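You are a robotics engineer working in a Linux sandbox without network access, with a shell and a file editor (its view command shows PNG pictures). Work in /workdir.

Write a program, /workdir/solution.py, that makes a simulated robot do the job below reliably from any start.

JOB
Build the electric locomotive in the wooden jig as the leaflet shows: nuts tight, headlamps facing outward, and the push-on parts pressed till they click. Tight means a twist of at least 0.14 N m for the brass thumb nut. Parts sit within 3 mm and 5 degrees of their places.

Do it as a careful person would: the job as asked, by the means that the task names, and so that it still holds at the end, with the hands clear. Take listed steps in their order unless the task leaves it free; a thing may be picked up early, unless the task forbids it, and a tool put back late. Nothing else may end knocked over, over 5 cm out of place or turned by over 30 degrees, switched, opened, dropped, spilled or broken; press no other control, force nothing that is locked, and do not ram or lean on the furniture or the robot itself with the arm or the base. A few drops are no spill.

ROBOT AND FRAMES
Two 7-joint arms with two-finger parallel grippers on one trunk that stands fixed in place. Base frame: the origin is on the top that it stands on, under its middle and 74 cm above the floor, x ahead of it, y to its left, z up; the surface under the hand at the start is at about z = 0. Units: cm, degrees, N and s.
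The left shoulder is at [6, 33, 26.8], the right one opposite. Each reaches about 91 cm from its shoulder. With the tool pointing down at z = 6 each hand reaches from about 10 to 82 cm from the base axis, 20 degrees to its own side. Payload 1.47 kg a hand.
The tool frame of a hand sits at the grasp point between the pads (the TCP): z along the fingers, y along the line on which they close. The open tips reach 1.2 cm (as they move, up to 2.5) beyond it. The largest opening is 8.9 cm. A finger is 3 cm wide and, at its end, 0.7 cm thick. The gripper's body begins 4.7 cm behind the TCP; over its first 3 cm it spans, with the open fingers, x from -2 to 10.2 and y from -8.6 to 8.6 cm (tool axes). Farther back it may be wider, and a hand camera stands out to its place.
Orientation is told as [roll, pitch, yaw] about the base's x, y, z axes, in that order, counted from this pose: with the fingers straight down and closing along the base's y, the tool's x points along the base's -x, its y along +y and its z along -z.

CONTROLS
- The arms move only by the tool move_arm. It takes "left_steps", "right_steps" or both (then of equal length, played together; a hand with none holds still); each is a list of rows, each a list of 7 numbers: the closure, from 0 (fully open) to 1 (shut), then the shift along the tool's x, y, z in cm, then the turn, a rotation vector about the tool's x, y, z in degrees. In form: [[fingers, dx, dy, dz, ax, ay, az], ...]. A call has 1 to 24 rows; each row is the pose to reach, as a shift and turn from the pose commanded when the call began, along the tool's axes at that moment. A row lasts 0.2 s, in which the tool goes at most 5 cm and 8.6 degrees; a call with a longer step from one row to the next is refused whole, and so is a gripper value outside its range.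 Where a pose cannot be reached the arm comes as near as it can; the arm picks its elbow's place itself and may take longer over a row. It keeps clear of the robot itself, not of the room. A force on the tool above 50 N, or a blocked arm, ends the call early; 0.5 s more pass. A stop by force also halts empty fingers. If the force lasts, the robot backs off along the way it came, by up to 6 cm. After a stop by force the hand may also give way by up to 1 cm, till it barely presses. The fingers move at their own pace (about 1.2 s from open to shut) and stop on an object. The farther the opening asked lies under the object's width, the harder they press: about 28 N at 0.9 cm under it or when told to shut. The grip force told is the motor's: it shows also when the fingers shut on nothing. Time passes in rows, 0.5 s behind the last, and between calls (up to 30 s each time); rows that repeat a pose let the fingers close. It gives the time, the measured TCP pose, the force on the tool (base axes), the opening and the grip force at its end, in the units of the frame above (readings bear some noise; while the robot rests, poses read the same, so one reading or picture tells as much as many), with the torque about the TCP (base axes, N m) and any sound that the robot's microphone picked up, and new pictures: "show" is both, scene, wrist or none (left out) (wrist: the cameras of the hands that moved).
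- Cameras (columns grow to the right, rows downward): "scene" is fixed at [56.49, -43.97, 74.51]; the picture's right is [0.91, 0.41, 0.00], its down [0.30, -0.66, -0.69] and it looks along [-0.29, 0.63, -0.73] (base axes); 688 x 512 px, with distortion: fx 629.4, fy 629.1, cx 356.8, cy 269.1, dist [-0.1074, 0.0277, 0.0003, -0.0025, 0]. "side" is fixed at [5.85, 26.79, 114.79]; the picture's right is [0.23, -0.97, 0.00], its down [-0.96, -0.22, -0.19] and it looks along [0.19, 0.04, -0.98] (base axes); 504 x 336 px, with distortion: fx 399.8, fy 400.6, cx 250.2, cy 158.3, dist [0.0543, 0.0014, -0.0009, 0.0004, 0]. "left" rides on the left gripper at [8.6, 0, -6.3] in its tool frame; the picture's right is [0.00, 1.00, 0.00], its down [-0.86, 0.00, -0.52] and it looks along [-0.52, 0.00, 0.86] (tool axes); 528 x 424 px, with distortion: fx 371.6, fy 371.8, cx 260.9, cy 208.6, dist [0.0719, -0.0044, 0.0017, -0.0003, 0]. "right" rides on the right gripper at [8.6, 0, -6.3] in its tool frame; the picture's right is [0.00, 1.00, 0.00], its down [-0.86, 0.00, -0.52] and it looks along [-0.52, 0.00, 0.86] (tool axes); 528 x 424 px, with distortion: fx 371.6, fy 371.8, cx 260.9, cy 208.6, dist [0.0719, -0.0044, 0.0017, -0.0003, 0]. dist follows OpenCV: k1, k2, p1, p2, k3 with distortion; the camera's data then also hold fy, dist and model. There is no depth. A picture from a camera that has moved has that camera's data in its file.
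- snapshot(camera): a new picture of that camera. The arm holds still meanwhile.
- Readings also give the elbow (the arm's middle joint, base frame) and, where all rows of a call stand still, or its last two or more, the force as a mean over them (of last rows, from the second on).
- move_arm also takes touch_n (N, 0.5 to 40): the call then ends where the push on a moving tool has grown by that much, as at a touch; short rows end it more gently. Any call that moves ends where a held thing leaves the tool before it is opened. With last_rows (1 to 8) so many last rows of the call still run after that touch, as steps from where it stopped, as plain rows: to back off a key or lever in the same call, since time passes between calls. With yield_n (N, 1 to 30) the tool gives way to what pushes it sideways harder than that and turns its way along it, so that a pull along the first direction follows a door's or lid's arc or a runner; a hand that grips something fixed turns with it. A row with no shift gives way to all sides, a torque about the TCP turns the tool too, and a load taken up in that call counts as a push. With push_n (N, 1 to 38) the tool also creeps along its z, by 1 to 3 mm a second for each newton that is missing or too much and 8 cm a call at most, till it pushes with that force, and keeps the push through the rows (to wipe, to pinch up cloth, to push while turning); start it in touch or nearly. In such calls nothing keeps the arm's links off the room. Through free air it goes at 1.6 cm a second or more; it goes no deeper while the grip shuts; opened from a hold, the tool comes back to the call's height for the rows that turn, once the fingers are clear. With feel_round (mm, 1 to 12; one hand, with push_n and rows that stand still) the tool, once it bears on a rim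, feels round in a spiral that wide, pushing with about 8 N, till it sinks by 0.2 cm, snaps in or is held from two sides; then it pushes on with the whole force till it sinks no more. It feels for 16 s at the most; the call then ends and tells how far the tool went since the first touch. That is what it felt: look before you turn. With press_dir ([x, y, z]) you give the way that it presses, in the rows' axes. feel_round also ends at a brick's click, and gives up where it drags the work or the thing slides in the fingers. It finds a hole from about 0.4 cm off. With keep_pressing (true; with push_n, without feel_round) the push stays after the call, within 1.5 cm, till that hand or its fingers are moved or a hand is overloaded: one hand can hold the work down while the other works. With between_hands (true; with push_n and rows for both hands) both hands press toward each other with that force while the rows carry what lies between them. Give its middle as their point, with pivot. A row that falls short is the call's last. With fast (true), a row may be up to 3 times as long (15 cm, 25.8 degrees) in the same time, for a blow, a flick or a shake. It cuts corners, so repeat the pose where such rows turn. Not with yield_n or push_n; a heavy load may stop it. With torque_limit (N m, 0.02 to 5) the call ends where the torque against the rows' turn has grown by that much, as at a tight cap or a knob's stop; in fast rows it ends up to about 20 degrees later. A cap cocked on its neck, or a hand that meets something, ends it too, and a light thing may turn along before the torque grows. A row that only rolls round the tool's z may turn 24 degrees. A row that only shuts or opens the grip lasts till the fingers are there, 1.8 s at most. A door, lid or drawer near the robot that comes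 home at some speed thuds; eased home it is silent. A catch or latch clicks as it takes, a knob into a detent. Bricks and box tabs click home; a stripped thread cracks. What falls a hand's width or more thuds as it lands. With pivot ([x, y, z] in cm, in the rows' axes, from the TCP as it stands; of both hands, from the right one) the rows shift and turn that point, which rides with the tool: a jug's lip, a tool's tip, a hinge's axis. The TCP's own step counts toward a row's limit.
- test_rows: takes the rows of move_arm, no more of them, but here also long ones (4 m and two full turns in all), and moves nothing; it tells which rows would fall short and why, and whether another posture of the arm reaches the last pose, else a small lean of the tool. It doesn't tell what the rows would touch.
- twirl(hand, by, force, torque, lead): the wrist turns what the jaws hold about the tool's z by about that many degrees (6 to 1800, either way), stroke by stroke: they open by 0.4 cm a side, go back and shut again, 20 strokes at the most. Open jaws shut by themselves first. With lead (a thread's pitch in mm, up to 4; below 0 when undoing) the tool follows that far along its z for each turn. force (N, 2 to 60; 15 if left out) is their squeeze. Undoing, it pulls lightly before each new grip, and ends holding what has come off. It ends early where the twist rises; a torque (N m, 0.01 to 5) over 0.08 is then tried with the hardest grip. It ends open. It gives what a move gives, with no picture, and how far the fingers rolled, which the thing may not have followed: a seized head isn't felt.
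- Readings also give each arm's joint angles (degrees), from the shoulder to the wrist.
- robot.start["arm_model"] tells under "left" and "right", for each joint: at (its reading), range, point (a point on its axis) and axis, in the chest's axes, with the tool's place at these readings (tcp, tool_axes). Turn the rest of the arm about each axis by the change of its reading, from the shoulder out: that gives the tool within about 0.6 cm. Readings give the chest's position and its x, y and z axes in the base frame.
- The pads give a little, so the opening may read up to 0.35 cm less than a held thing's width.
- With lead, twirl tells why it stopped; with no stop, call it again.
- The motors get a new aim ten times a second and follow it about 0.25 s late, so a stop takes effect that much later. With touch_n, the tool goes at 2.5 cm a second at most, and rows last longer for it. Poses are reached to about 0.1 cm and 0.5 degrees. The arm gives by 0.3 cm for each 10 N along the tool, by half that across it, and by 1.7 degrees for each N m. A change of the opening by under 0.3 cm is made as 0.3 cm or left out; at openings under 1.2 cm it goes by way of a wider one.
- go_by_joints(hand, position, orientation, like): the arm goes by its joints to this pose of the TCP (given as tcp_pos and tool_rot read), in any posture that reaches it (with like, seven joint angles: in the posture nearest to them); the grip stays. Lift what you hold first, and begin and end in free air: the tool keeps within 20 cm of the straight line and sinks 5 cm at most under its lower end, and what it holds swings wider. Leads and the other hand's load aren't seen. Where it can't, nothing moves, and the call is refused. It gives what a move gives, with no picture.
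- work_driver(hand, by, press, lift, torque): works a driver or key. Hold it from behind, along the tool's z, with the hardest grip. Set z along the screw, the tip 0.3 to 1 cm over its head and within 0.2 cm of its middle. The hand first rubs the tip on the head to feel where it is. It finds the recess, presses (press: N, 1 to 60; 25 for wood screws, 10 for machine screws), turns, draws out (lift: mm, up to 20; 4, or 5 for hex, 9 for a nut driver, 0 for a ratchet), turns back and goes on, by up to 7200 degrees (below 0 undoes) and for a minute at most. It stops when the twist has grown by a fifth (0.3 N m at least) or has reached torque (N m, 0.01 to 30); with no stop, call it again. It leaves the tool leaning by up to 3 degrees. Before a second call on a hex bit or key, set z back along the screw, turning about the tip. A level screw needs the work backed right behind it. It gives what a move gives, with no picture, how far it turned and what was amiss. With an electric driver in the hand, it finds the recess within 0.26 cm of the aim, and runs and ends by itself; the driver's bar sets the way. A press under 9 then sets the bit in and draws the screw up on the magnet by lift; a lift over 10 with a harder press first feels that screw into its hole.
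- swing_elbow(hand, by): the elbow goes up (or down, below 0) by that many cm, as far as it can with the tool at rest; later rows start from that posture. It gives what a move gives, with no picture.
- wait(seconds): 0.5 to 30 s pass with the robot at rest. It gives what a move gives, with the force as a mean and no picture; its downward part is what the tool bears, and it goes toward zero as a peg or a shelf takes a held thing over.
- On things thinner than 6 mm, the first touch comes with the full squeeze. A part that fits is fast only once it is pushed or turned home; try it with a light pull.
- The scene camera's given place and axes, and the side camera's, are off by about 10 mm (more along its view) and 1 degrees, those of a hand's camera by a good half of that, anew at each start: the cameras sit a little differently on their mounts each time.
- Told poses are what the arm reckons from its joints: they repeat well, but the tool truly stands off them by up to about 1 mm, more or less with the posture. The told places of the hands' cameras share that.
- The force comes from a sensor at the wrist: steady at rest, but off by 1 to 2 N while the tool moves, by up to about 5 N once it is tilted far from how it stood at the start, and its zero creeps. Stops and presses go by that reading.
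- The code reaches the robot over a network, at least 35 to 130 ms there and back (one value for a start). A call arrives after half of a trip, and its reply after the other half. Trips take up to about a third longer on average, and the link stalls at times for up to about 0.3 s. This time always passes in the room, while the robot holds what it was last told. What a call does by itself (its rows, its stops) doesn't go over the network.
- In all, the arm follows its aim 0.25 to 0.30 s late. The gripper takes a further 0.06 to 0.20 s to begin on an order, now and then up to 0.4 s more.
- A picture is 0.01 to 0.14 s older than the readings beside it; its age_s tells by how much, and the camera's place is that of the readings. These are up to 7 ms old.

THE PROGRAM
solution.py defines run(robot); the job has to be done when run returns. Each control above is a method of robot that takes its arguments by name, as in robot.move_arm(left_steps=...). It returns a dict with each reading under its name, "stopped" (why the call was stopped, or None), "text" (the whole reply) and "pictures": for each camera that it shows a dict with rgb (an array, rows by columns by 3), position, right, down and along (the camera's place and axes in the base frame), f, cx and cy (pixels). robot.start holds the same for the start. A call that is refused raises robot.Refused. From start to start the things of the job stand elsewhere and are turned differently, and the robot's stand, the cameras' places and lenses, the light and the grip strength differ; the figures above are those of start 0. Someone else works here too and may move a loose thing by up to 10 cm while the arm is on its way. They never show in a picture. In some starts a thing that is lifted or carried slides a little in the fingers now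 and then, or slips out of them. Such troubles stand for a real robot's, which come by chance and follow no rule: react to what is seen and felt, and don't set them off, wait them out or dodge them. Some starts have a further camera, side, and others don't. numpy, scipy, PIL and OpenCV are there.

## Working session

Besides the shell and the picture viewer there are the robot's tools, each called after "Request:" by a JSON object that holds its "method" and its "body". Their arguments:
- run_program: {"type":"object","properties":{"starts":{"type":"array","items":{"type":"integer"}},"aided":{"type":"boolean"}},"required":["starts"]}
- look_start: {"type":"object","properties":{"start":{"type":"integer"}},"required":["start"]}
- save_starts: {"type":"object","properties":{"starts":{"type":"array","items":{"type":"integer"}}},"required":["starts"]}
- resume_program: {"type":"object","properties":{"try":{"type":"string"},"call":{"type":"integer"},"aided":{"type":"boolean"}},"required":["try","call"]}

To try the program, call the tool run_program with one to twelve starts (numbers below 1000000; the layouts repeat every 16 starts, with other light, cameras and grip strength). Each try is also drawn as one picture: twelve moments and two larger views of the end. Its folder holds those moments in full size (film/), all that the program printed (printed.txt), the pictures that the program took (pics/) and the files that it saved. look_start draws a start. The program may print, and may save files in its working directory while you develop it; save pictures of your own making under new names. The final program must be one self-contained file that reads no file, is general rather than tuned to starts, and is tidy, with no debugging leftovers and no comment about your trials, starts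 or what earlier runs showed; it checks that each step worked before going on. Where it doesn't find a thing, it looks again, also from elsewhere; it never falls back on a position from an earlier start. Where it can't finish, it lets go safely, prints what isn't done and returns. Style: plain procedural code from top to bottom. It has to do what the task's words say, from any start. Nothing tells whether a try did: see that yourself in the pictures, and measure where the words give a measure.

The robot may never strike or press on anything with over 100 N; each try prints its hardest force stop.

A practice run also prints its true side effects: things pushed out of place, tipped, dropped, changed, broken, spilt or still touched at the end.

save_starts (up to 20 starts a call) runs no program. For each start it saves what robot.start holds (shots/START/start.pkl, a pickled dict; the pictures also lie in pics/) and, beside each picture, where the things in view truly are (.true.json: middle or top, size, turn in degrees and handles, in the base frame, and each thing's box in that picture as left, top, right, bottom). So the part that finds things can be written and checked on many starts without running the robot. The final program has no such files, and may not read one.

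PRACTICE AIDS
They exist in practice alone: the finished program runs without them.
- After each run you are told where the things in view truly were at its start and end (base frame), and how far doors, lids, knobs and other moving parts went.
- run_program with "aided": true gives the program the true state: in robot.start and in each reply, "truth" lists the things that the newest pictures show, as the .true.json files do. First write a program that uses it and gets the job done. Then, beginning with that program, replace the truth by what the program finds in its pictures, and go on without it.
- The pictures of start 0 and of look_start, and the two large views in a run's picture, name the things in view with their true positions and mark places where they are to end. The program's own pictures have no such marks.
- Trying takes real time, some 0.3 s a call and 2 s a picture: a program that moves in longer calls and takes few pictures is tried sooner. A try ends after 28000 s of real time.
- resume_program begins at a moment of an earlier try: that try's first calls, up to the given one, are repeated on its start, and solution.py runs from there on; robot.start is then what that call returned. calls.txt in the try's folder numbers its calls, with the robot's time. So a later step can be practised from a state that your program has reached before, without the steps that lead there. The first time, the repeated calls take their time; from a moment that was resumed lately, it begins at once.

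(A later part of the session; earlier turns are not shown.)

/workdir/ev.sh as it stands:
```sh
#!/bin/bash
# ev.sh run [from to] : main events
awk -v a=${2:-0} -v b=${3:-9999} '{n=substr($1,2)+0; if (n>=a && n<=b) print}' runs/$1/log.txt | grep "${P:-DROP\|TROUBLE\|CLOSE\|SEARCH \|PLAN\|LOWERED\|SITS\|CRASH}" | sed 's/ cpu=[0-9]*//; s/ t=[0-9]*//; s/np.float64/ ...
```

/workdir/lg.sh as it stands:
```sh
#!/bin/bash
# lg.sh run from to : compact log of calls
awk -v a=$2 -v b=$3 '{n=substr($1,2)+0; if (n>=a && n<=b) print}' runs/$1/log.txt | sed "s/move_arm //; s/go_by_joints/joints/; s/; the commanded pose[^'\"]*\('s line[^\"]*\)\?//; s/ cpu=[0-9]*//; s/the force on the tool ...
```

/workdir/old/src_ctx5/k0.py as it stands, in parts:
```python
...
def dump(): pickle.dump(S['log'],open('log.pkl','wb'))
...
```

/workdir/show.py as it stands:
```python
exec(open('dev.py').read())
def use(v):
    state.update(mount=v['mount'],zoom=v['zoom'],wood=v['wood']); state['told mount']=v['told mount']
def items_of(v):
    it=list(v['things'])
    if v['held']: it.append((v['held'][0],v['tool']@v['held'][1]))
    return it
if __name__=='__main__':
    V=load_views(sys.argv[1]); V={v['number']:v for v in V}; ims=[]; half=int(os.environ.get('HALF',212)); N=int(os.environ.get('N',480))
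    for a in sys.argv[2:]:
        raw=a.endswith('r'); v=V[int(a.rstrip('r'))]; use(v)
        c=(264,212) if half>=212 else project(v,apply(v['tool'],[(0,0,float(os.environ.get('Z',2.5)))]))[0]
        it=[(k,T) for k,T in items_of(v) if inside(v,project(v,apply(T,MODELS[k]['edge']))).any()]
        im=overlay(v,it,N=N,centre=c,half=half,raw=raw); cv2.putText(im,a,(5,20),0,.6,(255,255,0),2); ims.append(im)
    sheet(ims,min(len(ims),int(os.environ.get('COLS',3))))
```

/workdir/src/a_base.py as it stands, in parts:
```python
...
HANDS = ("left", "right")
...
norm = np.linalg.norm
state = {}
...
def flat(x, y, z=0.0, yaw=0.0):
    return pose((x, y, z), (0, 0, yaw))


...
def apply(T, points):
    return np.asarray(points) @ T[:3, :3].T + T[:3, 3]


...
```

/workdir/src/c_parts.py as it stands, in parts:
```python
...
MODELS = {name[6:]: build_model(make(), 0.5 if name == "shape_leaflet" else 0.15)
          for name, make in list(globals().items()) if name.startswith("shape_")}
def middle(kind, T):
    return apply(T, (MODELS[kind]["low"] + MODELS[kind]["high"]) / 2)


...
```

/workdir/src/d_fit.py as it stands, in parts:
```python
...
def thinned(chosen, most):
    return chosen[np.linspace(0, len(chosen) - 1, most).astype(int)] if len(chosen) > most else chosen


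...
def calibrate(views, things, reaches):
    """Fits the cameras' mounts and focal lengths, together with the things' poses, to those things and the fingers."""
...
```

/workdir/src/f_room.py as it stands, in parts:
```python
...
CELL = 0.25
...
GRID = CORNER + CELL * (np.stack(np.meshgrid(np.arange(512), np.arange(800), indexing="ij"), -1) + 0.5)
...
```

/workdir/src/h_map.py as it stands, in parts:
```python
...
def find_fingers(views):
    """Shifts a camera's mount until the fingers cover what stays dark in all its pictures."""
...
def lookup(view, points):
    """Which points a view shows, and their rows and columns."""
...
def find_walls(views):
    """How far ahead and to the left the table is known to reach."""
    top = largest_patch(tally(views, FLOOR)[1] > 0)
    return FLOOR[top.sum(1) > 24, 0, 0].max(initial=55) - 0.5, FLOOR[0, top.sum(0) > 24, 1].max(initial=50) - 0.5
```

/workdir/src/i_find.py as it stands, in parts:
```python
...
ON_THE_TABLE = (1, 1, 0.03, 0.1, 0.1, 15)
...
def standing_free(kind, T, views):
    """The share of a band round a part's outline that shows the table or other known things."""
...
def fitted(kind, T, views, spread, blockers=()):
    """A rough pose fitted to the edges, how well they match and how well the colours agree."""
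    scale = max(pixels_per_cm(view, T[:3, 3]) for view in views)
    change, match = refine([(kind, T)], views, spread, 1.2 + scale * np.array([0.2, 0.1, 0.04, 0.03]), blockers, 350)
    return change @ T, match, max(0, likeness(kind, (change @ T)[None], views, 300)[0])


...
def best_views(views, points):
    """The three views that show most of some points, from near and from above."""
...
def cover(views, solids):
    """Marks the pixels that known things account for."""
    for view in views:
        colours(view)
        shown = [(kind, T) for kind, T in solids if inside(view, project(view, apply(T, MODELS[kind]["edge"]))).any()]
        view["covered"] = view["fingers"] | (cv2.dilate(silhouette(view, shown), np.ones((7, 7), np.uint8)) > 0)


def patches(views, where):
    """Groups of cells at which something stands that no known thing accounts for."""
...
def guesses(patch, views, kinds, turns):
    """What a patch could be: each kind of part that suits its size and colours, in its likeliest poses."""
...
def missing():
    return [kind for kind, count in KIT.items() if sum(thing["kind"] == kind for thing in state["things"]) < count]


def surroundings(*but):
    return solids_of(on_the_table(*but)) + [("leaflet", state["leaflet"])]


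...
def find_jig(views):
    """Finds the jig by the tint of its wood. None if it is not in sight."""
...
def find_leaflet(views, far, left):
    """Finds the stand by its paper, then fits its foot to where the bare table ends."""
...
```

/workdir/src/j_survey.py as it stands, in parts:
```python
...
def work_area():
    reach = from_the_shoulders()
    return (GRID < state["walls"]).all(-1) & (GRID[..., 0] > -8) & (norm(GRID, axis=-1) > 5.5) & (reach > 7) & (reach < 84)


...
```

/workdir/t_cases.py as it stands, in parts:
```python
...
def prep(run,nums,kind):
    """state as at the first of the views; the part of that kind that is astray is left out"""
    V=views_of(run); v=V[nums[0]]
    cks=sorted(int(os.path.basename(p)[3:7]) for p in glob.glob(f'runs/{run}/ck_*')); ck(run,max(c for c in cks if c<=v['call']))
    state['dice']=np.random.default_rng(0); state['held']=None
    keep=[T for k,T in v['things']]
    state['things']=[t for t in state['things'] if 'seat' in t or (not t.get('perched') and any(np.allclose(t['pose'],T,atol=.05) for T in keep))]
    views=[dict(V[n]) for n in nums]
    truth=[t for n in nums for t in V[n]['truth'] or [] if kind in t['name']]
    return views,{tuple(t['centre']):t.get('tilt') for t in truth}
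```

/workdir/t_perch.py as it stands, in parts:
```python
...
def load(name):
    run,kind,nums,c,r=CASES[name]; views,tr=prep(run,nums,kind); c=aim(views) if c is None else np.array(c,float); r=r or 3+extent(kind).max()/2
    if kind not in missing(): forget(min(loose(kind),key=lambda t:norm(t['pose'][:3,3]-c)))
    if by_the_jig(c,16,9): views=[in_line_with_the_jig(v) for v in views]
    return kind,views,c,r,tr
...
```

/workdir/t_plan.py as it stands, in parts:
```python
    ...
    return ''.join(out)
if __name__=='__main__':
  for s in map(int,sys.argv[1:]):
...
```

```bash
cd /workdir && cat t_rec.py | head -50; cat src/h_map.py; grep -n "def load_views" -A12 *.py | head -30
```

```text
exec(open('dev.py').read())
out={}
for s in map(int,sys.argv[2:]):
    V=survey(s); t=time.process_time()
    for h in HANDS: find_fingers([v for v in V if v['hand']==h][:5])
    calibrate(V,[],(4,3,2,1.5))
    w=find_walls(V); state['things']=[find_jig(V)]; calibrate(V,state['things'],(5,3,2)); state['leaflet']=find_leaflet(V,*w)
    where=(fixtures(*w)==0)&(GRID[...,0]>-8)&(np.minimum(*[norm(GRID-shoulder(h)[:2],axis=-1) for h in HANDS])>7)&(np.minimum(*[norm(GRID-shoulder(h)[:2],axis=-1) for h in HANDS])<82)
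    t1=time.process_time()
    recognise(V,where,as_laid_out); t2=time.process_time()
    bad=[]
    for a in truth_things(s):
        c=[(norm(b['pose'][:2,3]-a['pose'][:2,3]),b) for b in state['things'] if b['kind']==a['kind']]
        if not c: bad.append((a['kind'],'none')); continue
        d,b=min(c,key=lambda x:x[0]); e=0 if a['kind'] in ROUND else wrap(yaw_of(b['pose'])-yaw_of(a['pose']),360 if a['kind'] in ONE_WAY else 180)
        if d>.5 or abs(e)>10: bad.append((a['kind'],round(float(d),1),int(e)))
    print(s,'missing',missing(),'bad',bad,'low',[(b['kind'],round(float(b['merit']),2)) for b in sorted(state['things'],key=lambda b:b['merit'])[:4]],round(t1-t),round(t2-t1),flush=True)
    out[s]=dict(mount=dict(state['mount']),zoom=dict(state['zoom']),things=state['things'],tools=[v['tool'] for v in V],leaflet=state['leaflet'],walls=w)
pickle.dump(out,open(sys.argv[1],'wb'))


# ---------------------------------------------------------------- telling the table from what stands on it

def tints(view):
    """The picture as logarithms of brightness, yellowness and redness."""
    logs = np.log(cv2.GaussianBlur(view["rgb"].astype(np.float32), (0, 0), 0.7) + 4)
    return cv2.transform(logs, np.array([[0, 1, 0], [0, 1, -1], [1, -1.3, 0.3]], np.float32))


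def learn_wood(views):
    """The commonest yellowish tint in one camera's pictures."""
    found = np.vstack([tints(view)[:280:4, ::4].reshape(-1, 3) for view in views])
    found = found[(found[:, 1] > 0.24) & (found[:, 0] > 4.0)]
    middle = np.median(found, 0)
    for width in (3, 2, 1, 1, 1):
        middle = np.median(found[(np.abs(found - middle) < np.array([0.5, 0.06, 0.02]) * width).all(1)], 0)
    return middle


def silhouette(view, solids):
    """Which pixels the given pairs of kind and pose cover."""
    mask = np.zeros(view["rgb"].shape[:2], np.uint8)
    for kind, T in solids:
        corners = MODELS[kind]["corners"]
        pixels = np.rint(8 * project(view, apply(T, np.vstack(corners)))).astype(np.int32)
        for solid in np.split(pixels, np.cumsum([len(c) for c in corners])[:-1]):
            cv2.fillConvexPoly(mask, cv2.convexHull(solid), 1, shift=3)
    return mask


def finger_mask(view):
    return silhouette(view, [("finger", F) for F in finger_poses(view)])


def find_fingers(views):
    """Shifts a camera's mount until the fingers cover what stays dark in all its pictures."""
    hand = views[0]["hand"]
    brightest = np.max([view["rgb"][220:-10, :, 1] for view in views], 0)
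    dark = cv2.threshold(brightest, 0, 1, cv2.THRESH_BINARY_INV + cv2.THRESH_OTSU)[1]

    def mismatch(shift):
        state["mount"][hand] = state["told mount"][hand] @ pose(shift)
        return np.count_nonzero(finger_mask(views[0])[220:-10] != dark)
    options = dict(initial_simplex=np.vstack([np.zeros(3), 0.5 * np.eye(3)]), xatol=0.02, fatol=20)
    mismatch(minimize(mismatch, np.zeros(3), method="Nelder-Mead", options=options).x)


def colours(view):
    """Tints as differences from the table's, with its light and shade taken out; also marks the bare table."""
    if "colours" not in view:
        found = tints(view) - state["wood"][view["hand"]].astype(np.float32)
        light, yellow, red = cv2.split(found)
        glare = np.clip(view["rgb"][..., 0] - np.float32(215), 0, None) / 40
        alike = (yellow > -0.1 - 0.04 * glare) & (yellow < 0.17) & (red < 0.1) & (red > -0.045 - 0.06 * glare)
        alike &= cv2.morphologyEx(light, cv2.MORPH_GRADIENT, np.ones((5, 5), np.uint8)) < 0.3
        weight = (alike & (light > -0.9)).astype(np.float32)
        total, count = (cv2.GaussianBlur(cv2.resize(a, None, fx=0.25, fy=0.25, interpolation=cv2.INTER_AREA), (0, 0), 5)
                        for a in (weight * light, weight))
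        found[..., 0] -= cv2.resize((total - 0.001) / (count + 0.01), light.shape[::-1])
        found[view["rgb"][..., 1] > 246, 1:] = np.nan
        view["fingers"] = view["covered"] = cv2.dilate(finger_mask(view), np.ones((7, 7), np.uint8)) > 0
        bare = alike & (found[..., 0] > -0.45) & (found[..., 0] < 0.25) & ~view["fingers"]
        view["bare"] = cv2.medianBlur(bare.astype(np.uint8), 3) > 0
        view["colours"] = found
    return view["colours"]


def fits(found, limits):
    """Whether colours lie within a paint's limits. Glare has no tint and is judged by its brightness."""
    return ~((found < limits[..., 0::2]) | (found > limits[..., 1::2])).any(-1)


def lookup(view, points):
    """Which points a view shows, and their rows and columns."""
    pixels = project(view, points)
    column, row = (np.rint(pixels[..., k]).astype(np.int32).clip(0, view["rgb"].shape[1 - k] - 1) for k in (0, 1))
    shown = inside(view, pixels) & ~view["fingers"][row, column]
    if "depth" in view:
        shown &= norm(points - camera(view)[:3, 3], axis=-1) < view["depth"][row, column] + 0.1
    return shown, (row, column)


def tally(views, points, mask="bare"):
    """In how many views each point is seen, and in how many of them it lies within a mask."""
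    seen, within = np.zeros((2,) + points.shape[:-1], np.uint8)
    for view in views:
        colours(view)
        shown, pixels = lookup(view, points)
        shown &= norm(points - camera(view)[:3, 3], axis=-1) < 85
        seen += shown
        within += shown & view[mask][pixels]
    return seen, within


FLOOR = np.dstack([GRID, np.zeros(GRID.shape[:2])])[::2, ::2]


def largest_patch(mask):
    mask = cv2.morphologyEx(mask.astype(np.uint8), cv2.MORPH_OPEN, np.ones((7, 7), np.uint8))
    labels = cv2.connectedComponents(mask)[1]
    return (labels == np.bincount(labels.ravel(), mask.ravel()).argmax()) & (mask > 0)


def find_walls(views):
    """How far ahead and to the left the table is known to reach."""
    top = largest_patch(tally(views, FLOOR)[1] > 0)
    return FLOOR[top.sum(1) > 24, 0, 0].max(initial=55) - 0.5, FLOOR[0, top.sum(0) > 24, 1].max(initial=50) - 0.5
dev.py:31:def load_views(d):
dev.py-32-    out=[]
dev.py-33-    with open(f'/workdir/runs/{d}/views.pkl','rb') as f:
dev.py-34-        while True:
dev.py-35-            try: v=pickle.load(f)
dev.py-36-            except EOFError: return out
dev.py-37-            v['rgb']=cv2.imdecode(v['rgb'],1); out.append(v)
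dev.py-38-            if 'told' in v: v['tool']=v['told']@inv(state['told mount'][v['hand']])
dev.py-39-NAMES={'chassis':'chassis','wheelset':'wheelset','motor':'motor','footplate':'footplate','disc':'disc','roof':'roof','cab':'cab','bonnet':'bonnet','coupling':'coupling','nut':'nut','board':'board','speaker':'speaker','pantograph':'pantograph','lamp':'lamp','jig':'jig'}
dev.py-40-def truth_things(s):
dev.py-41-    out={}
dev.py-42-    for f in glob.glob(f'/workdir/shots/{s}/pics/*.true.json'):
dev.py-43-        for t in json.load(open(f))['things']:
```

```bash
cd /workdir && cat > t_surv.py <<'EOF'
exec(open('dev.py').read()); import gzip
def replay(run):
    n=int(sorted(glob.glob(f'runs/{run}/ck_*'))[0].split('ck_')[1][:4]); st=pickle.load(gzip.open(sorted(glob.glob(f'runs/{run}/ck_*'))[0]))
    V=[]
    with open(f'runs/{run}/views.pkl','rb') as f:
        while True:
            v=pickle.load(f)
            if v['call']>n: break
            v['rgb']=cv2.imdecode(v['rgb'],1); V.append(v)
    state.clear(); state.update(st); state.update(mount=dict(st['told mount']),zoom=dict.fromkeys(HANDS,1.),things=[],leaflet=flat(200,0),walls=(60,56))
    first=[v for v in V if v['number']<10]
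    for h in HANDS: find_fingers([v for v in first if v['hand']==h][:5])
    calibrate(first,[],(4,3,2,1.5)); state['walls']=find_walls(V)
    jig=find_jig(V); calibrate(V,[jig],(5,3,2))
    state.update(things=[jig],leaflet=find_leaflet(V,*state['walls']),clutter=np.float32(6)*work_area())
    return V,st
if __name__=='__main__':
  for run in sys.argv[1:]:
    V,st=replay(run); J=state['things'][0]['pose']
    cover(V,surroundings()); out=[]
    for patch in patches(V,work_area()):
        views=best_views(V,patch)
        for g in guesses(patch,V,missing(),as_laid_out):
            T,match,colour=fitted(g['kind'],g['pose'],views,ON_THE_TABLE)
            pts=apply(T,thinned(MODELS[g['kind']]['skin'],60))
            out.append(dict(g,match=match,colour=colour,free=standing_free(g['kind'],T,views),shown=[round(lookup(v,pts)[0].mean(),2) for v in views],nums=[v['number'] for v in views],dist=norm((T-J)[:2,3])))
    pickle.dump((out,st['things']),open(f'v/surv_{run}.pkl','wb'))
EOF
(python t_surv.py 024_start27 024_start24 024_start25 024_start26 022_start8 022_start9 022_start10 022_start11 & python t_surv.py 024_start28 024_start29 024_start30 024_start31 022_start12 022_start13 022_start14 022_start15 & wait) 2>&1 | tail -5
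cat > t2.py <<'EOF'
exec(open('dev.py').read())
for f in sorted(glob.glob('v/surv_*.pkl')):
    out,things=pickle.load(open(f,'rb'))
    for g in sorted(out,key=lambda g:-g['merit']):
        near=[t for t in things[1:] if norm(middle(t['kind'],t['pose'])-middle(g['kind'],g['pose']))<3.5]
        if (not near and g['merit']>0.17) or (f.endswith('27.pkl') and g['kind']=='roof'):
            print(f[7:-4],g['kind'],*[round(float(g[k]),2) for k in ('merit','match','colour','free')],[float(x) for x in g['shown']],g['nums'],int(g['dist']),'own',[round(float(t['merit']),2) for t in things if t['kind']==g['kind']])
EOF
python t2.py
```

```text
022_start10 coupling 0.33 0.4 0.98 0.76 [1.0] [4] 84 own [0.69, 0.61]
022_start10 coupling 0.32 0.4 0.85 0.87 [1.0, 1.0] [4, 3] 77 own [0.69, 0.61]
022_start10 roof 0.3 0.46 0.69 0.98 [1.0] [4] 66 own [0.57]
022_start10 coupling 0.3 0.4 0.81 0.86 [1.0, 1.0] [4, 3] 77 own [0.69, 0.61]
022_start10 coupling 0.29 0.35 0.89 0.89 [1.0, 1.0] [4, 3] 76 own [0.69, 0.61]
022_start10 coupling 0.28 0.39 0.9 0.71 [1.0] [4] 84 own [0.69, 0.61]
022_start10 coupling 0.27 0.38 0.87 0.89 [1.0, 1.0] [4, 3] 76 own [0.69, 0.61]
022_start10 coupling 0.27 0.32 0.97 0.8 [1.0] [4] 84 own [0.69, 0.61]
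022_start10 coupling 0.25 0.34 0.9 0.77 [1.0] [4] 85 own [0.69, 0.61]
022_start10 roof 0.25 0.47 0.56 0.93 [1.0] [4] 66 own [0.57]
022_start10 roof 0.21 0.32 0.95 0.55 [1.0] [4] 81 own [0.57]
022_start10 roof 0.18 0.32 0.88 0.57 [1.0] [4] 82 own [0.57]
022_start11 roof 0.57 0.68 0.96 0.83 [0.93] [4] 76 own [0.68]
022_start11 roof 0.23 0.35 0.66 1.0 [1.0] [4] 67 own [0.68]
022_start11 board 0.2 0.38 0.7 0.65 [1.0] [4] 59 own [0.59]
022_start12 roof 0.39 0.54 1.0 0.59 [1.0] [4] 79 own [0.68]
022_start12 lamp 0.3 0.58 0.59 0.83 [0.78] [4] 91 own [0.64, 0.58]
022_start12 coupling 0.25 0.3 0.87 0.92 [1.0, 1.0] [4, 3] 76 own [0.68, 0.33]
022_start12 coupling 0.25 0.49 0.61 0.79 [0.83] [4] 91 own [0.68, 0.33]
022_start12 coupling 0.25 0.28 0.92 0.93 [0.92, 0.98] [4, 3] 77 own [0.68, 0.33]
022_start12 coupling 0.23 0.51 0.53 0.8 [0.88] [4] 91 own [0.68, 0.33]
022_start12 speaker 0.23 0.44 0.64 0.79 [0.67] [4] 91 own [0.46]
022_start12 lamp 0.22 0.43 0.58 0.84 [0.75] [4] 91 own [0.64, 0.58]
022_start12 coupling 0.21 0.28 0.91 0.91 [0.93, 0.95] [4, 3] 76 own [0.68, 0.33]
022_start12 lamp 0.21 0.49 0.53 0.77 [0.92] [4] 91 own [0.64, 0.58]
022_start12 coupling 0.2 0.4 0.56 0.82 [1.0, 1.0] [8, 7] 29 own [0.68, 0.33]
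022_start12 coupling 0.19 0.47 0.46 0.83 [1.0, 1.0] [8, 7] 29 own [0.68, 0.33]
022_start12 coupling 0.18 0.31 0.63 0.84 [1.0] [4] 91 own [0.68, 0.33]
022_start12 coupling 0.18 0.21 0.89 0.91 [0.9, 1.0] [4, 3] 77 own [0.68, 0.33]
022_start12 roof 0.18 0.26 0.95 0.66 [1.0, 0.87] [2, 7] 18 own [0.68]
022_start12 bonnet 0.17 0.25 0.82 0.71 [0.75] [0] 86 own [0.75, 0.63]
022_start12 coupling 0.17 0.38 0.58 0.86 [1.0, 0.58] [8, 7] 30 own [0.68, 0.33]
022_start13 roof 0.36 0.62 0.69 0.77 [0.42] [4] 75 own [0.66]
022_start13 roof 0.27 0.44 0.87 0.62 [1.0, 0.43] [3, 2] 25 own [0.66]
022_start13 coupling 0.2 0.38 0.53 0.93 [1.0, 1.0] [7, 2] 24 own [0.71, 0.7]
022_start13 board 0.2 0.4 0.66 0.65 [1.0] [4] 60 own [0.68]
022_start14 chassis 0.23 0.43 0.81 0.5 [0.98] [4] 77 own [0.6]
022_start14 coupling 0.17 0.37 0.93 0.29 [1.0, 1.0] [4, 3] 70 own [0.68, 0.41]
022_start15 roof 0.54 0.81 0.75 0.83 [0.43] [4] 76 own [0.67]
022_start15 board 0.2 0.38 0.71 0.65 [1.0] [4] 61 own [0.47]
022_start8 roof 0.56 0.71 0.84 0.87 [0.7] [4] 76 own [0.71]
022_start8 roof 0.37 0.59 0.85 0.63 [0.55] [4] 76 own [0.71]
022_start8 board 0.21 0.37 0.71 0.7 [1.0] [4] 58 own [0.65]
022_start8 roof 0.19 0.32 0.62 0.95 [1.0] [4] 67 own [0.71]
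022_start8 lamp 0.17 0.54 0.28 0.99 [0.28] [0] 80 own [0.6, 0.59]
022_start9 roof 0.4 0.5 1.0 0.79 [1.0, 1.0] [3, 4] 84 own [0.58]
022_start9 roof 0.33 0.46 1.0 0.6 [1.0, 1.0] [4, 3] 102 own [0.58]
022_start9 coupling 0.32 0.4 0.93 0.79 [1.0, 1.0, 1.0] [3, 2, 7] 76 own [0.71, 0.65]
022_start9 coupling 0.27 0.51 0.55 0.94 [1.0, 1.0, 1.0] [10, 12, 8] 24 own [0.71, 0.65]
022_start9 coupling 0.27 0.5 0.55 0.94 [1.0, 1.0, 1.0] [10, 12, 8] 24 own [0.71, 0.65]
022_start9 coupling 0.26 0.31 0.94 0.82 [1.0, 1.0, 1.0] [3, 2, 7] 76 own [0.71, 0.65]
022_start9 disc 0.26 0.42 0.98 0.49 [1.0] [4] 120 own [0.83, 0.74]
022_start9 coupling 0.24 0.3 0.87 0.79 [1.0, 1.0, 1.0] [3, 2, 7] 77 own [0.71, 0.65]
022_start9 coupling 0.23 0.45 0.52 0.94 [1.0, 1.0, 1.0] [10, 12, 8] 24 own [0.71, 0.65]
022_start9 coupling 0.22 0.27 0.87 0.89 [1.0, 1.0, 1.0] [3, 4, 2] 85 own [0.71, 0.65]
022_start9 coupling 0.22 0.27 0.93 0.82 [1.0, 1.0, 1.0] [3, 2, 7] 77 own [0.71, 0.65]
022_start9 coupling 0.21 0.29 0.86 0.89 [1.0, 1.0, 0.98] [3, 4, 2] 85 own [0.71, 0.65]
022_start9 coupling 0.21 0.26 0.9 0.92 [1.0, 1.0, 0.98] [3, 4, 2] 84 own [0.71, 0.65]
022_start9 roof 0.2 0.33 0.85 0.58 [1.0, 0.9] [3, 4] 77 own [0.58]
022_start9 coupling 0.18 0.23 0.87 0.9 [1.0, 1.0, 0.83] [3, 4, 2] 84 own [0.71, 0.65]
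022_start9 lamp 0.18 0.41 0.61 0.61 [1.0, 1.0] [4, 3] 104 own [0.59, 0.54]
024_start24 roof 0.58 0.73 0.87 0.87 [0.67] [4] 76 own [0.64]
024_start24 roof 0.48 0.73 0.87 0.87 [0.67] [4] 76 own [0.64]
024_start24 bonnet 0.44 0.55 0.82 0.81 [0.43] [0] 81 own [0.67, 0.49]
024_start24 roof 0.42 0.54 0.87 0.84 [0.57] [4] 76 own [0.64]
024_start24 board 0.18 0.33 0.74 0.64 [1.0] [4] 63 own [0.55]
024_start24 board 0.18 0.34 0.73 0.64 [1.0] [4] 61 own [0.55]
024_start24 roof 0.18 0.29 0.69 0.83 [1.0] [4] 68 own [0.64]
024_start25 roof 0.38 0.57 1.0 0.55 [1.0, 1.0] [3, 4] 83 own [0.6]
024_start25 roof 0.35 0.5 0.99 0.6 [1.0, 0.88] [4, 3] 103 own [0.6]
024_start25 coupling 0.28 0.35 0.94 0.77 [1.0, 1.0, 1.0] [3, 2, 7] 76 own [0.71, 0.68]
024_start25 coupling 0.27 0.33 0.91 0.86 [1.0, 1.0, 1.0] [3, 4, 2] 85 own [0.71, 0.68]
024_start25 coupling 0.27 0.33 0.91 0.83 [1.0, 1.0, 1.0] [3, 2, 7] 76 own [0.71, 0.68]
024_start25 coupling 0.26 0.48 0.55 0.93 [1.0, 1.0] [10, 8] 24 own [0.71, 0.68]
024_start25 coupling 0.25 0.5 0.5 0.93 [1.0, 1.0] [10, 8] 24 own [0.71, 0.68]
024_start25 coupling 0.25 0.33 0.88 0.85 [1.0, 0.93, 1.0] [3, 4, 2] 84 own [0.71, 0.68]
024_start25 coupling 0.25 0.34 0.88 0.77 [1.0, 1.0, 1.0] [3, 2, 7] 77 own [0.71, 0.68]
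024_start25 coupling 0.24 0.32 0.91 0.86 [1.0, 1.0, 1.0] [3, 4, 2] 85 own [0.71, 0.68]
024_start25 coupling 0.24 0.29 0.88 0.83 [1.0, 0.92, 1.0] [3, 4, 2] 84 own [0.71, 0.68]
024_start25 coupling 0.23 0.46 0.51 0.93 [1.0, 1.0, 1.0] [10, 12, 8] 24 own [0.71, 0.68]
024_start25 coupling 0.23 0.45 0.53 0.94 [1.0, 1.0, 1.0] [10, 12, 8] 24 own [0.71, 0.68]
024_start25 coupling 0.22 0.41 0.58 0.93 [1.0, 1.0] [10, 8] 24 own [0.71, 0.68]
024_start25 lamp 0.2 0.45 0.76 0.48 [1.0, 1.0] [4, 3] 106 own [0.57, 0.47]
024_start25 lamp 0.2 0.44 0.76 0.39 [1.0, 1.0] [4, 3] 107 own [0.57, 0.47]
024_start25 board 0.19 0.38 0.67 0.63 [1.0] [4] 122 own [0.59]
024_start25 coupling 0.19 0.31 0.87 0.66 [1.0, 1.0] [3, 4] 94 own [0.71, 0.68]
024_start25 lamp 0.18 0.41 0.72 0.5 [1.0, 1.0] [4, 3] 104 own [0.57, 0.47]
024_start25 roof 0.18 0.33 0.55 0.97 [1.0] [4] 119 own [0.6]
024_start26 roof 0.45 0.63 1.0 0.59 [1.0] [4] 79 own [0.62]
024_start26 coupling 0.29 0.35 0.95 0.81 [1.0] [4] 84 own [0.7, 0.5]
024_start26 coupling 0.26 0.32 0.91 0.88 [1.0, 1.0] [4, 3] 77 own [0.7, 0.5]
024_start26 coupling 0.26 0.32 0.91 0.88 [1.0, 1.0] [4, 3] 77 own [0.7, 0.5]
024_start26 coupling 0.25 0.37 0.91 0.71 [1.0] [4] 85 own [0.7, 0.5]
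024_start26 bonnet 0.24 0.58 0.53 0.7 [0.92] [3] 81 own [0.57, 0.56]
024_start26 coupling 0.23 0.31 0.9 0.87 [1.0, 1.0] [4, 3] 77 own [0.7, 0.5]
024_start26 coupling 0.21 0.28 0.86 0.87 [1.0, 1.0] [4, 3] 77 own [0.7, 0.5]
024_start26 coupling 0.2 0.26 0.96 0.78 [1.0] [4] 85 own [0.7, 0.5]
024_start26 coupling 0.2 0.34 0.83 0.56 [1.0, 0.72] [4, 3] 69 own [0.7, 0.5]
024_start26 coupling 0.19 0.25 0.96 0.71 [1.0] [4] 85 own [0.7, 0.5]
024_start26 coupling 0.18 0.28 0.92 0.61 [1.0, 1.0] [4, 3] 67 own [0.7, 0.5]
024_start27 roof 0.47 0.72 0.87 0.87 [0.72] [4] 76 own [0.47]
024_start27 roof 0.42 0.5 0.95 0.87 [1.0, 0.92] [3, 7] 33 own [0.47]
024_start27 roof 0.38 0.51 0.89 0.78 [0.6] [4] 76 own [0.47]
024_start27 board 0.21 0.36 0.76 0.64 [1.0] [4] 63 own [0.31]
024_start27 roof 0.18 0.24 0.81 0.88 [1.0, 0.9] [3, 7] 33 own [0.47]
024_start27 roof 0.16 0.27 0.65 0.91 [1.0] [4] 68 own [0.47]
024_start27 roof 0.13 0.18 0.83 0.78 [1.0, 0.83] [3, 7] 33 own [0.47]
024_start27 roof 0.09 0.2 0.61 0.8 [1.0] [4] 68 own [0.47]
024_start28 roof 0.35 0.49 1.0 0.58 [1.0] [4] 79 own [0.61]
024_start28 roof 0.27 0.41 1.0 0.54 [1.0, 1.0] [2, 7] 21 own [0.61]
024_start28 coupling 0.25 0.34 0.83 0.99 [0.95] [4] 77 own [0.74, 0.61]
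024_start28 coupling 0.23 0.36 0.73 0.94 [0.87] [4] 91 own [0.74, 0.61]
024_start28 lamp 0.23 0.52 0.49 0.84 [0.78] [4] 92 own [0.53, 0.44]
024_start28 lamp 0.19 0.37 0.59 0.86 [0.8] [4] 92 own [0.53, 0.44]
024_start28 lamp 0.18 0.39 0.5 0.84 [0.77] [4] 92 own [0.53, 0.44]
024_start28 coupling 0.18 0.22 0.82 0.99 [0.93] [4] 77 own [0.74, 0.61]
024_start28 coupling 0.18 0.28 0.71 0.88 [0.65] [4] 91 own [0.74, 0.61]
024_start28 lamp 0.18 0.49 0.45 0.73 [0.92] [4] 92 own [0.53, 0.44]
024_start29 coupling 0.17 0.29 0.62 0.93 [1.0, 1.0, 1.0] [2, 3, 7] 25 own [0.62, 0.36]
024_start30 roof 0.34 0.47 1.0 0.68 [1.0] [4] 76 own [0.78]
024_start30 chassis 0.21 0.4 0.8 0.49 [1.0] [4] 77 own [0.67]
024_start30 bonnet 0.2 0.33 0.63 0.96 [0.33] [0] 83 own [0.73, 0.71]
024_start30 coupling 0.18 0.39 0.93 0.26 [1.0, 1.0] [4, 3] 69 own [0.74, 0.4]
024_start30 disc 0.17 0.32 0.92 0.4 [1.0, 0.98] [4, 3] 68 own [0.69, 0.51]
024_start31 board 0.22 0.38 0.74 0.64 [1.0] [4] 63 own [0.52]
024_start31 board 0.19 0.36 0.7 0.67 [1.0] [4] 59 own [0.52]
```

```bash
cd /workdir && cat src/f_room.py | sed -n 1,70p; cat > t2.py <<'EOF'
exec(open('dev.py').read()); import gzip
runs={}
for r in sorted(glob.glob('runs/0[12]*_start*')):
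    if glob.glob(r+'/ck_*'): runs[int(r.split('start')[1])%16]=r
for s,r in sorted(runs.items()):
    st=pickle.load(gzip.open(sorted(glob.glob(r+'/ck_*'))[0])); J=st['things'][0]['pose']
    c=np.uint8((st['clutter']>0)&(st['clutter']!=6)); n,l=cv2.connectedComponents(c); d=norm(GRID-J[:2,3],axis=-1)
    print(s,r[5:8],J[:2,3].round(),'parts',int(max(norm((t['pose']-J)[:2,3]) for t in st['things'])),sorted((int(d[l==k].min()),int((l==k).sum()*CELL**2)) for k in range(1,n) if (l==k).sum()*CELL**2>1)[:6])
EOF
python t2.py
```

```text
# ---------------------------------------------------------------- keeping clear

CELL = 0.25
CORNER = np.array([-36.0, -84.0])
GRID = CORNER + CELL * (np.stack(np.meshgrid(np.arange(512), np.arange(800), indexing="ij"), -1) + 0.5)
BALLS = np.array([7.2, 7.0, 8.2, 6.2, 6.2, 6.5, 6.5, 7.5, 6.5, 6.5, 6.5, 7.0, 5.0, 5.6, 3.5, 2.5, 3.0, 3.0])


def cells(points, size=CELL):
    i = np.floor((points[..., :2] - CORNER) / size).astype(np.int32)
    return tuple(np.clip(i[..., k], 0, int(GRID.shape[k] * CELL / size) - 1) for k in (0, 1))


def spread(heights, size, count):
    """A height map grown sideways and upward, cell by cell."""
    layers = [np.where(heights > 0, heights, -99).astype(np.float16)]
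    for k in range(count):
        heights = cv2.dilate(heights, cv2.getStructuringElement(cv2.MORPH_CROSS if k % 2 else cv2.MORPH_RECT, (3, 3)))
        layers.append(np.where(heights > 0, heights + np.float32(k * size), -99).astype(np.float16))
    return np.stack(layers, -1)


def stamp(heights, kind, T):
    points = apply(T, np.vstack([MODELS[kind]["skin"], MODELS[kind]["edge"]]))
    np.maximum.at(heights, cells(points), points[:, 2])


def on_the_table(*but):
    but += (state["held"]["thing"],) if state["held"] else ()
    return [thing for thing in state["things"] if not any(thing is left_out for left_out in but)]


def solids_of(things):
    return [(thing["kind"], thing["pose"]) for thing in things]


def obstacles(*but, planned=(), clutter=1):
    """The heights of all that stands on the table, finely for the hand and coarsely for the arm."""
    heights = state["clutter"] * clutter
    for kind, T in solids_of(on_the_table(*but)) + list(planned):
        stamp(heights, kind, T)
    coarse = heights.reshape(len(heights) // 4, 4, -1, 4).max((1, 3))
    return spread(heights, CELL, 10), spread(coarse, 1.0, 14)


def fixed_room(points):
    """How far points stay from the walls, the leaflet and the post between the arms."""
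    x, y, z = np.moveaxis(points, -1, 0)
    far, left = state["walls"]
    stand = MODELS["leaflet"]
    leaflet = (apply(inv(state["leaflet"]), points) @ stand["normals"].T - stand["levels"]).max(-1) - 0.5
    foot = np.maximum(np.hypot(np.clip(np.abs(x) - 2.5, 0, None), y) - 6.5, z - 11)
    return np.minimum.reduce([far - x, left - y, leaflet, np.hypot(x, y) - 2.5, foot])


def room(layers, size, points):
    """How far points stay from all obstacles, as far as the layers tell."""
    cleared = (points[..., 2, None] > layers[cells(points, size)]).sum(-1)
    return np.minimum(np.maximum(cleared - 1, 0.1 * (cleared > 0)) * size, fixed_room(points).clip(0))


def lattice(xs, ys, zs):
    return np.stack(np.meshgrid(xs, ys, zs), -1).reshape(-1, 3)


def finger_points(opening):
    tip, half = tip_depth(opening), opening / 2
    one = np.vstack([lattice(np.linspace(-1.5, 1.5, 7), [half, half + 0.7], [tip]),
0 019 [32. 32.] parts 46 [(51, 32), (54, 4), (54, 8), (56, 1), (63, 5), (64, 1)]
1 019 [22. -3.] parts 49 [(22, 10), (24, 3), (36, 9), (41, 2), (41, 13), (51, 27)]
2 019 [32. 32.] parts 49 [(51, 31), (54, 6), (54, 8), (58, 1), (63, 2), (64, 2)]
3 019 [32. -3.] parts 50 [(24, 1), (25, 2), (51, 27), (54, 17), (54, 25), (56, 1)]
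4 019 [32. -8.] parts 43 [(51, 18), (52, 6), (54, 19), (54, 27), (55, 1), (61, 1)]
5 019 [27.  7.] parts 47 [(27, 2), (37, 6), (47, 9), (51, 27), (54, 1), (54, 12)]
6 019 [32.  2.] parts 48 [(51, 28), (54, 3), (54, 18), (55, 1), (59, 17), (64, 1)]
7 019 [32. -8.] parts 45 [(51, 2), (52, 6), (53, 1), (53, 16), (54, 18), (54, 21)]
8 024 [32.  2.] parts 49 [(51, 27), (54, 1), (54, 5), (54, 17), (61, 15), (64, 1)]
9 024 [32. 52.] parts 46 [(22, 1), (23, 1), (24, 1), (36, 1), (39, 1), (51, 27)]
10 024 [27. 17.] parts 43 [(22, 7), (22, 7), (31, 5), (51, 34), (54, 16), (54, 22)]
11 024 [32.  2.] parts 76 [(29, 9), (33, 9), (51, 1), (51, 26), (54, 1), (54, 4)]
12 024 [32. 12.] parts 47 [(23, 3), (51, 34), (54, 8), (54, 13), (61, 10), (64, 2)]
13 024 [32. -3.] parts 45 [(22, 5), (51, 25), (54, 19), (54, 27), (63, 10), (65, 3)]
14 024 [32.  7.] parts 50 [(23, 2), (26, 1), (29, 1), (51, 20), (54, 1), (54, 2)]
15 024 [32. -3.] parts 45 [(28, 2), (47, 1), (51, 13), (52, 11), (54, 19), (54, 28)]
```

```bash
cd /workdir && W=150 ./ev.sh 024_start25 40 300; W=60 ./lg.sh 024_start25 176 260 | grep view; grep -h "LOWERED wheelset" runs/02[24]*/log.txt | awk '{print $9,$10,$11}' | tr -d '[' | awk '{printf "%s ", $0; if (NR%8==0) print ""}'
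```

```text
[46] PLAN coupling left 9.0 False [23.62 46.12 -0.04] [45.2 28.55 0] w 1.2 tilt -10 up 1.0
[65] PLAN chassis left 9.6 False [10.27 57.4 -0.06] [13.88 58.88 0] w 2.4 tilt -20 up 1.0
[84] PLAN chassis left 1.7 True [13.88 58.88 0] [31.99 51.99 2.54] w 2.4 tilt 0 up 1.0
[108] LOWERED chassis left [0.19 -0.03 0.04 0.03 0.14 0.11]
[114] SITS_WELL chassis 0.81 [0.03 -0.01 0.06 -0.11 0.1 -0.01]
[114] PLAN wheelset left 0.6 True [17.17 70.68 -0] [32.06 55.52 2.19] w 3.8 tilt 0 up 1.0
[139] LOWERED wheelset left [0.05 0.02 0.04 -0.34 -0.28 -0]
[145] SITS_WELL wheelset 0.66 [0.03 0.02 0.11 -0.09 -0.01 0.15]
[145] PLAN wheelset left 8.3 False [25.16 64.04 -0.05] [17.62 64.12 0] w 3.8 tilt -10 up 1.0
[164] PLAN wheelset left 1.0 True [17.62 64.12 0] [32.06 48.25 2.19] w 3.8 tilt 0 up 1.0
[200] TROUBLE the wheelset does not go into its seat
[200] LOWERED wheelset left [0.07 -0.02 0.94 0.09 -0.02 -0.04]
[218] CLOSE wheelset True 0.73 rest [17.47 57.13 0.01] up [0 -0 1.] truth []
[218] PLAN wheelset left 2.0 True [17.47 57.13 0.01] [32.05 48.28 2.19] w 3.8 tilt 0 up 1.0
[243] LOWERED wheelset left [0.11 0.01 0.09 -0.06 -0.03 -0.12]
[249] SITS_WELL wheelset 0.71 [-0.04 0 0.09 0.03 -0.01 -0.2]
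[249] PLAN motor left 11.3 False [64.55 83.41 -0] [47.88 75.12 0] w 3.98 tilt 30 up 1.0
[268] PLAN motor left 0.3 True [47.88 75.12 0] [32.01 51.89 3.74] w 1.7 tilt 0 up 1.0
[290] LOWERED motor left [0.02 0.03 0.62 -0.22 -0.03 -0.14]
[296] SITS_WELL motor 0.64 [0 0.01 0.02 -0.13 -0.08 0.02]
[296] PLAN footplate left 11.5 False [39.55 38.78 -0.03] [58.12 -3.12 0] w 5.8 tilt -10 up 1.0
[179 t=297] view 34 left check_grip F [0.5,0.5,0.1]
[183 t=303] view 35 left check_grip F [0.5,0.1,0]
[212 t=366] view 36 left views_round F [0.4,0,0.6]
[215 t=370] view 37 left views_round F [0.6,0.2,0.2]
[218 t=375] view 38 left views_round F [0.4,0.2,0.4]
[222 t=389] view 39 left pick_up F [0.5,0.2,0.2]
[228 t=398] view 40 left take F [-0.1,0.2,0.8]
[233 t=404] view 41 left check_grip F [0.6,0.2,-0.3]
[237 t=409] view 42 left check_grip F [0.2,0.5,-0.3]
[249 t=429] view 43 left inspect F [0.5,0.1,0.5]
[253 t=442] view 44 left pick_up F [0.2,0.5,0]
[259 t=451] view 45 left take F [0,0.6,0.5]
0.04 0.56 -0.25 -0.02 -0.04 0.01 0.04 0. -0.1 -0.05 0. -0.1 0.07 -0.29 0.18 0.03 0.06 -0.11 0.1 -0.23 0.35 0.09 -0.04 -0.24 
0.07 -0.02 -0.11 -0.05 0.1 0.01 0.06 0.06 0.29 0.07 0.07 -0.01 -0.08 0.05 0.14 -0.07 0.03 -0. 0.01 -0.02 0.07 0.03 0.08 0.11 
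0.05 -0.06 0.04 0.03 -0.15 -0.11 0.02 0.04 -0.34 -0.02 0.94 0.09 0.01 0.09 -0.06 0.02 0.05 -0.35 0.04 0.06 -0.18 0.06 0.01 0.36 
-0.11 0.09 -0.04 0.06 0.05 0. 0.02 0.01 -0.28 0.08 0.11 -0.19 -0.05 0.04 0.14 -0.01 0.05 -0.03 -0.02 0.06 -0.14 0.04 -0.11 0.03 
0.08 -0.07 0.19 
```

```bash
cd /workdir && HALF=150 N=400 COLS=4 python show.py 024_start25 35 35r 42 42r; W=170 ./lg.sh 024_start25 237 243 | grep -v "shift\|view"
```

```text
[237 t=409] grip wheelset 0.83 [ 0.01 0. -0. ] [ 0.03 -0.09 0.02] w 3.89
[237 t=409] sight_assembly chassis 0.71 [0. 0.01 0. 0. 0. 0.04]
[238 t=411] > l (2,[1,0.03,-0.07,0.33,0,0,0]) {'touch_n': 3} tcp [32.05,48.3,8.8] [0,0,-89.8] F [0.1,0.3,-0.3]  w 3.89 28  
[238 t=411] home [32.02 48.23 5.36] -90
[239 t=414] > l (13,[1,-0.04,-0.01,1.87,0,0,-0]) {'touch_n': 2.5} tcp [31.99,48.23,6.89] [0,0.1,-89.9] F [-0.4,1.3,0.5]  w 3.89 27.5  
[240 t=416] > l (13,[1,-0.01,0.03,1.83,0,0,0]) {'touch_n': 2.5} tcp [32.06,48.28,6.82] [0,0.1,-89.9] F [0.4,3.1,0.1]  w 3.89 28.2  ["stopped in row 4: TOUCH"]
[241 t=418] > l (6,[1,0,0,0,0,0,0]) {'push_n': 4,'yield_n': 1} tcp [32.05,48.33,6.22] [0,0.1,-89.9] F [0.2,0.6,-0.1]  w 3.89 27.3  
[242 t=420] > l (6,[1,0,0,0,0,0,0]) {'push_n': 4,'yield_n': 1} tcp [32.06,48.34,5.45] [0,0.1,-89.9] F [-1,-0.7,5.1]  w 3.89 27.6  
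[243 t=422] > l (6,[1,0,0,0,0,0,0]) {'push_n': 4,'yield_n': 1} tcp [32.03,48.34,5.45] [0,0.1,-89.9] F [-1,-0.8,6.2]  w 3.89 27.7  
[243 t=422] LOWERED wheelset left [ 0.11 0.01 0.09 -0.06 -0.03 -0.12]
```

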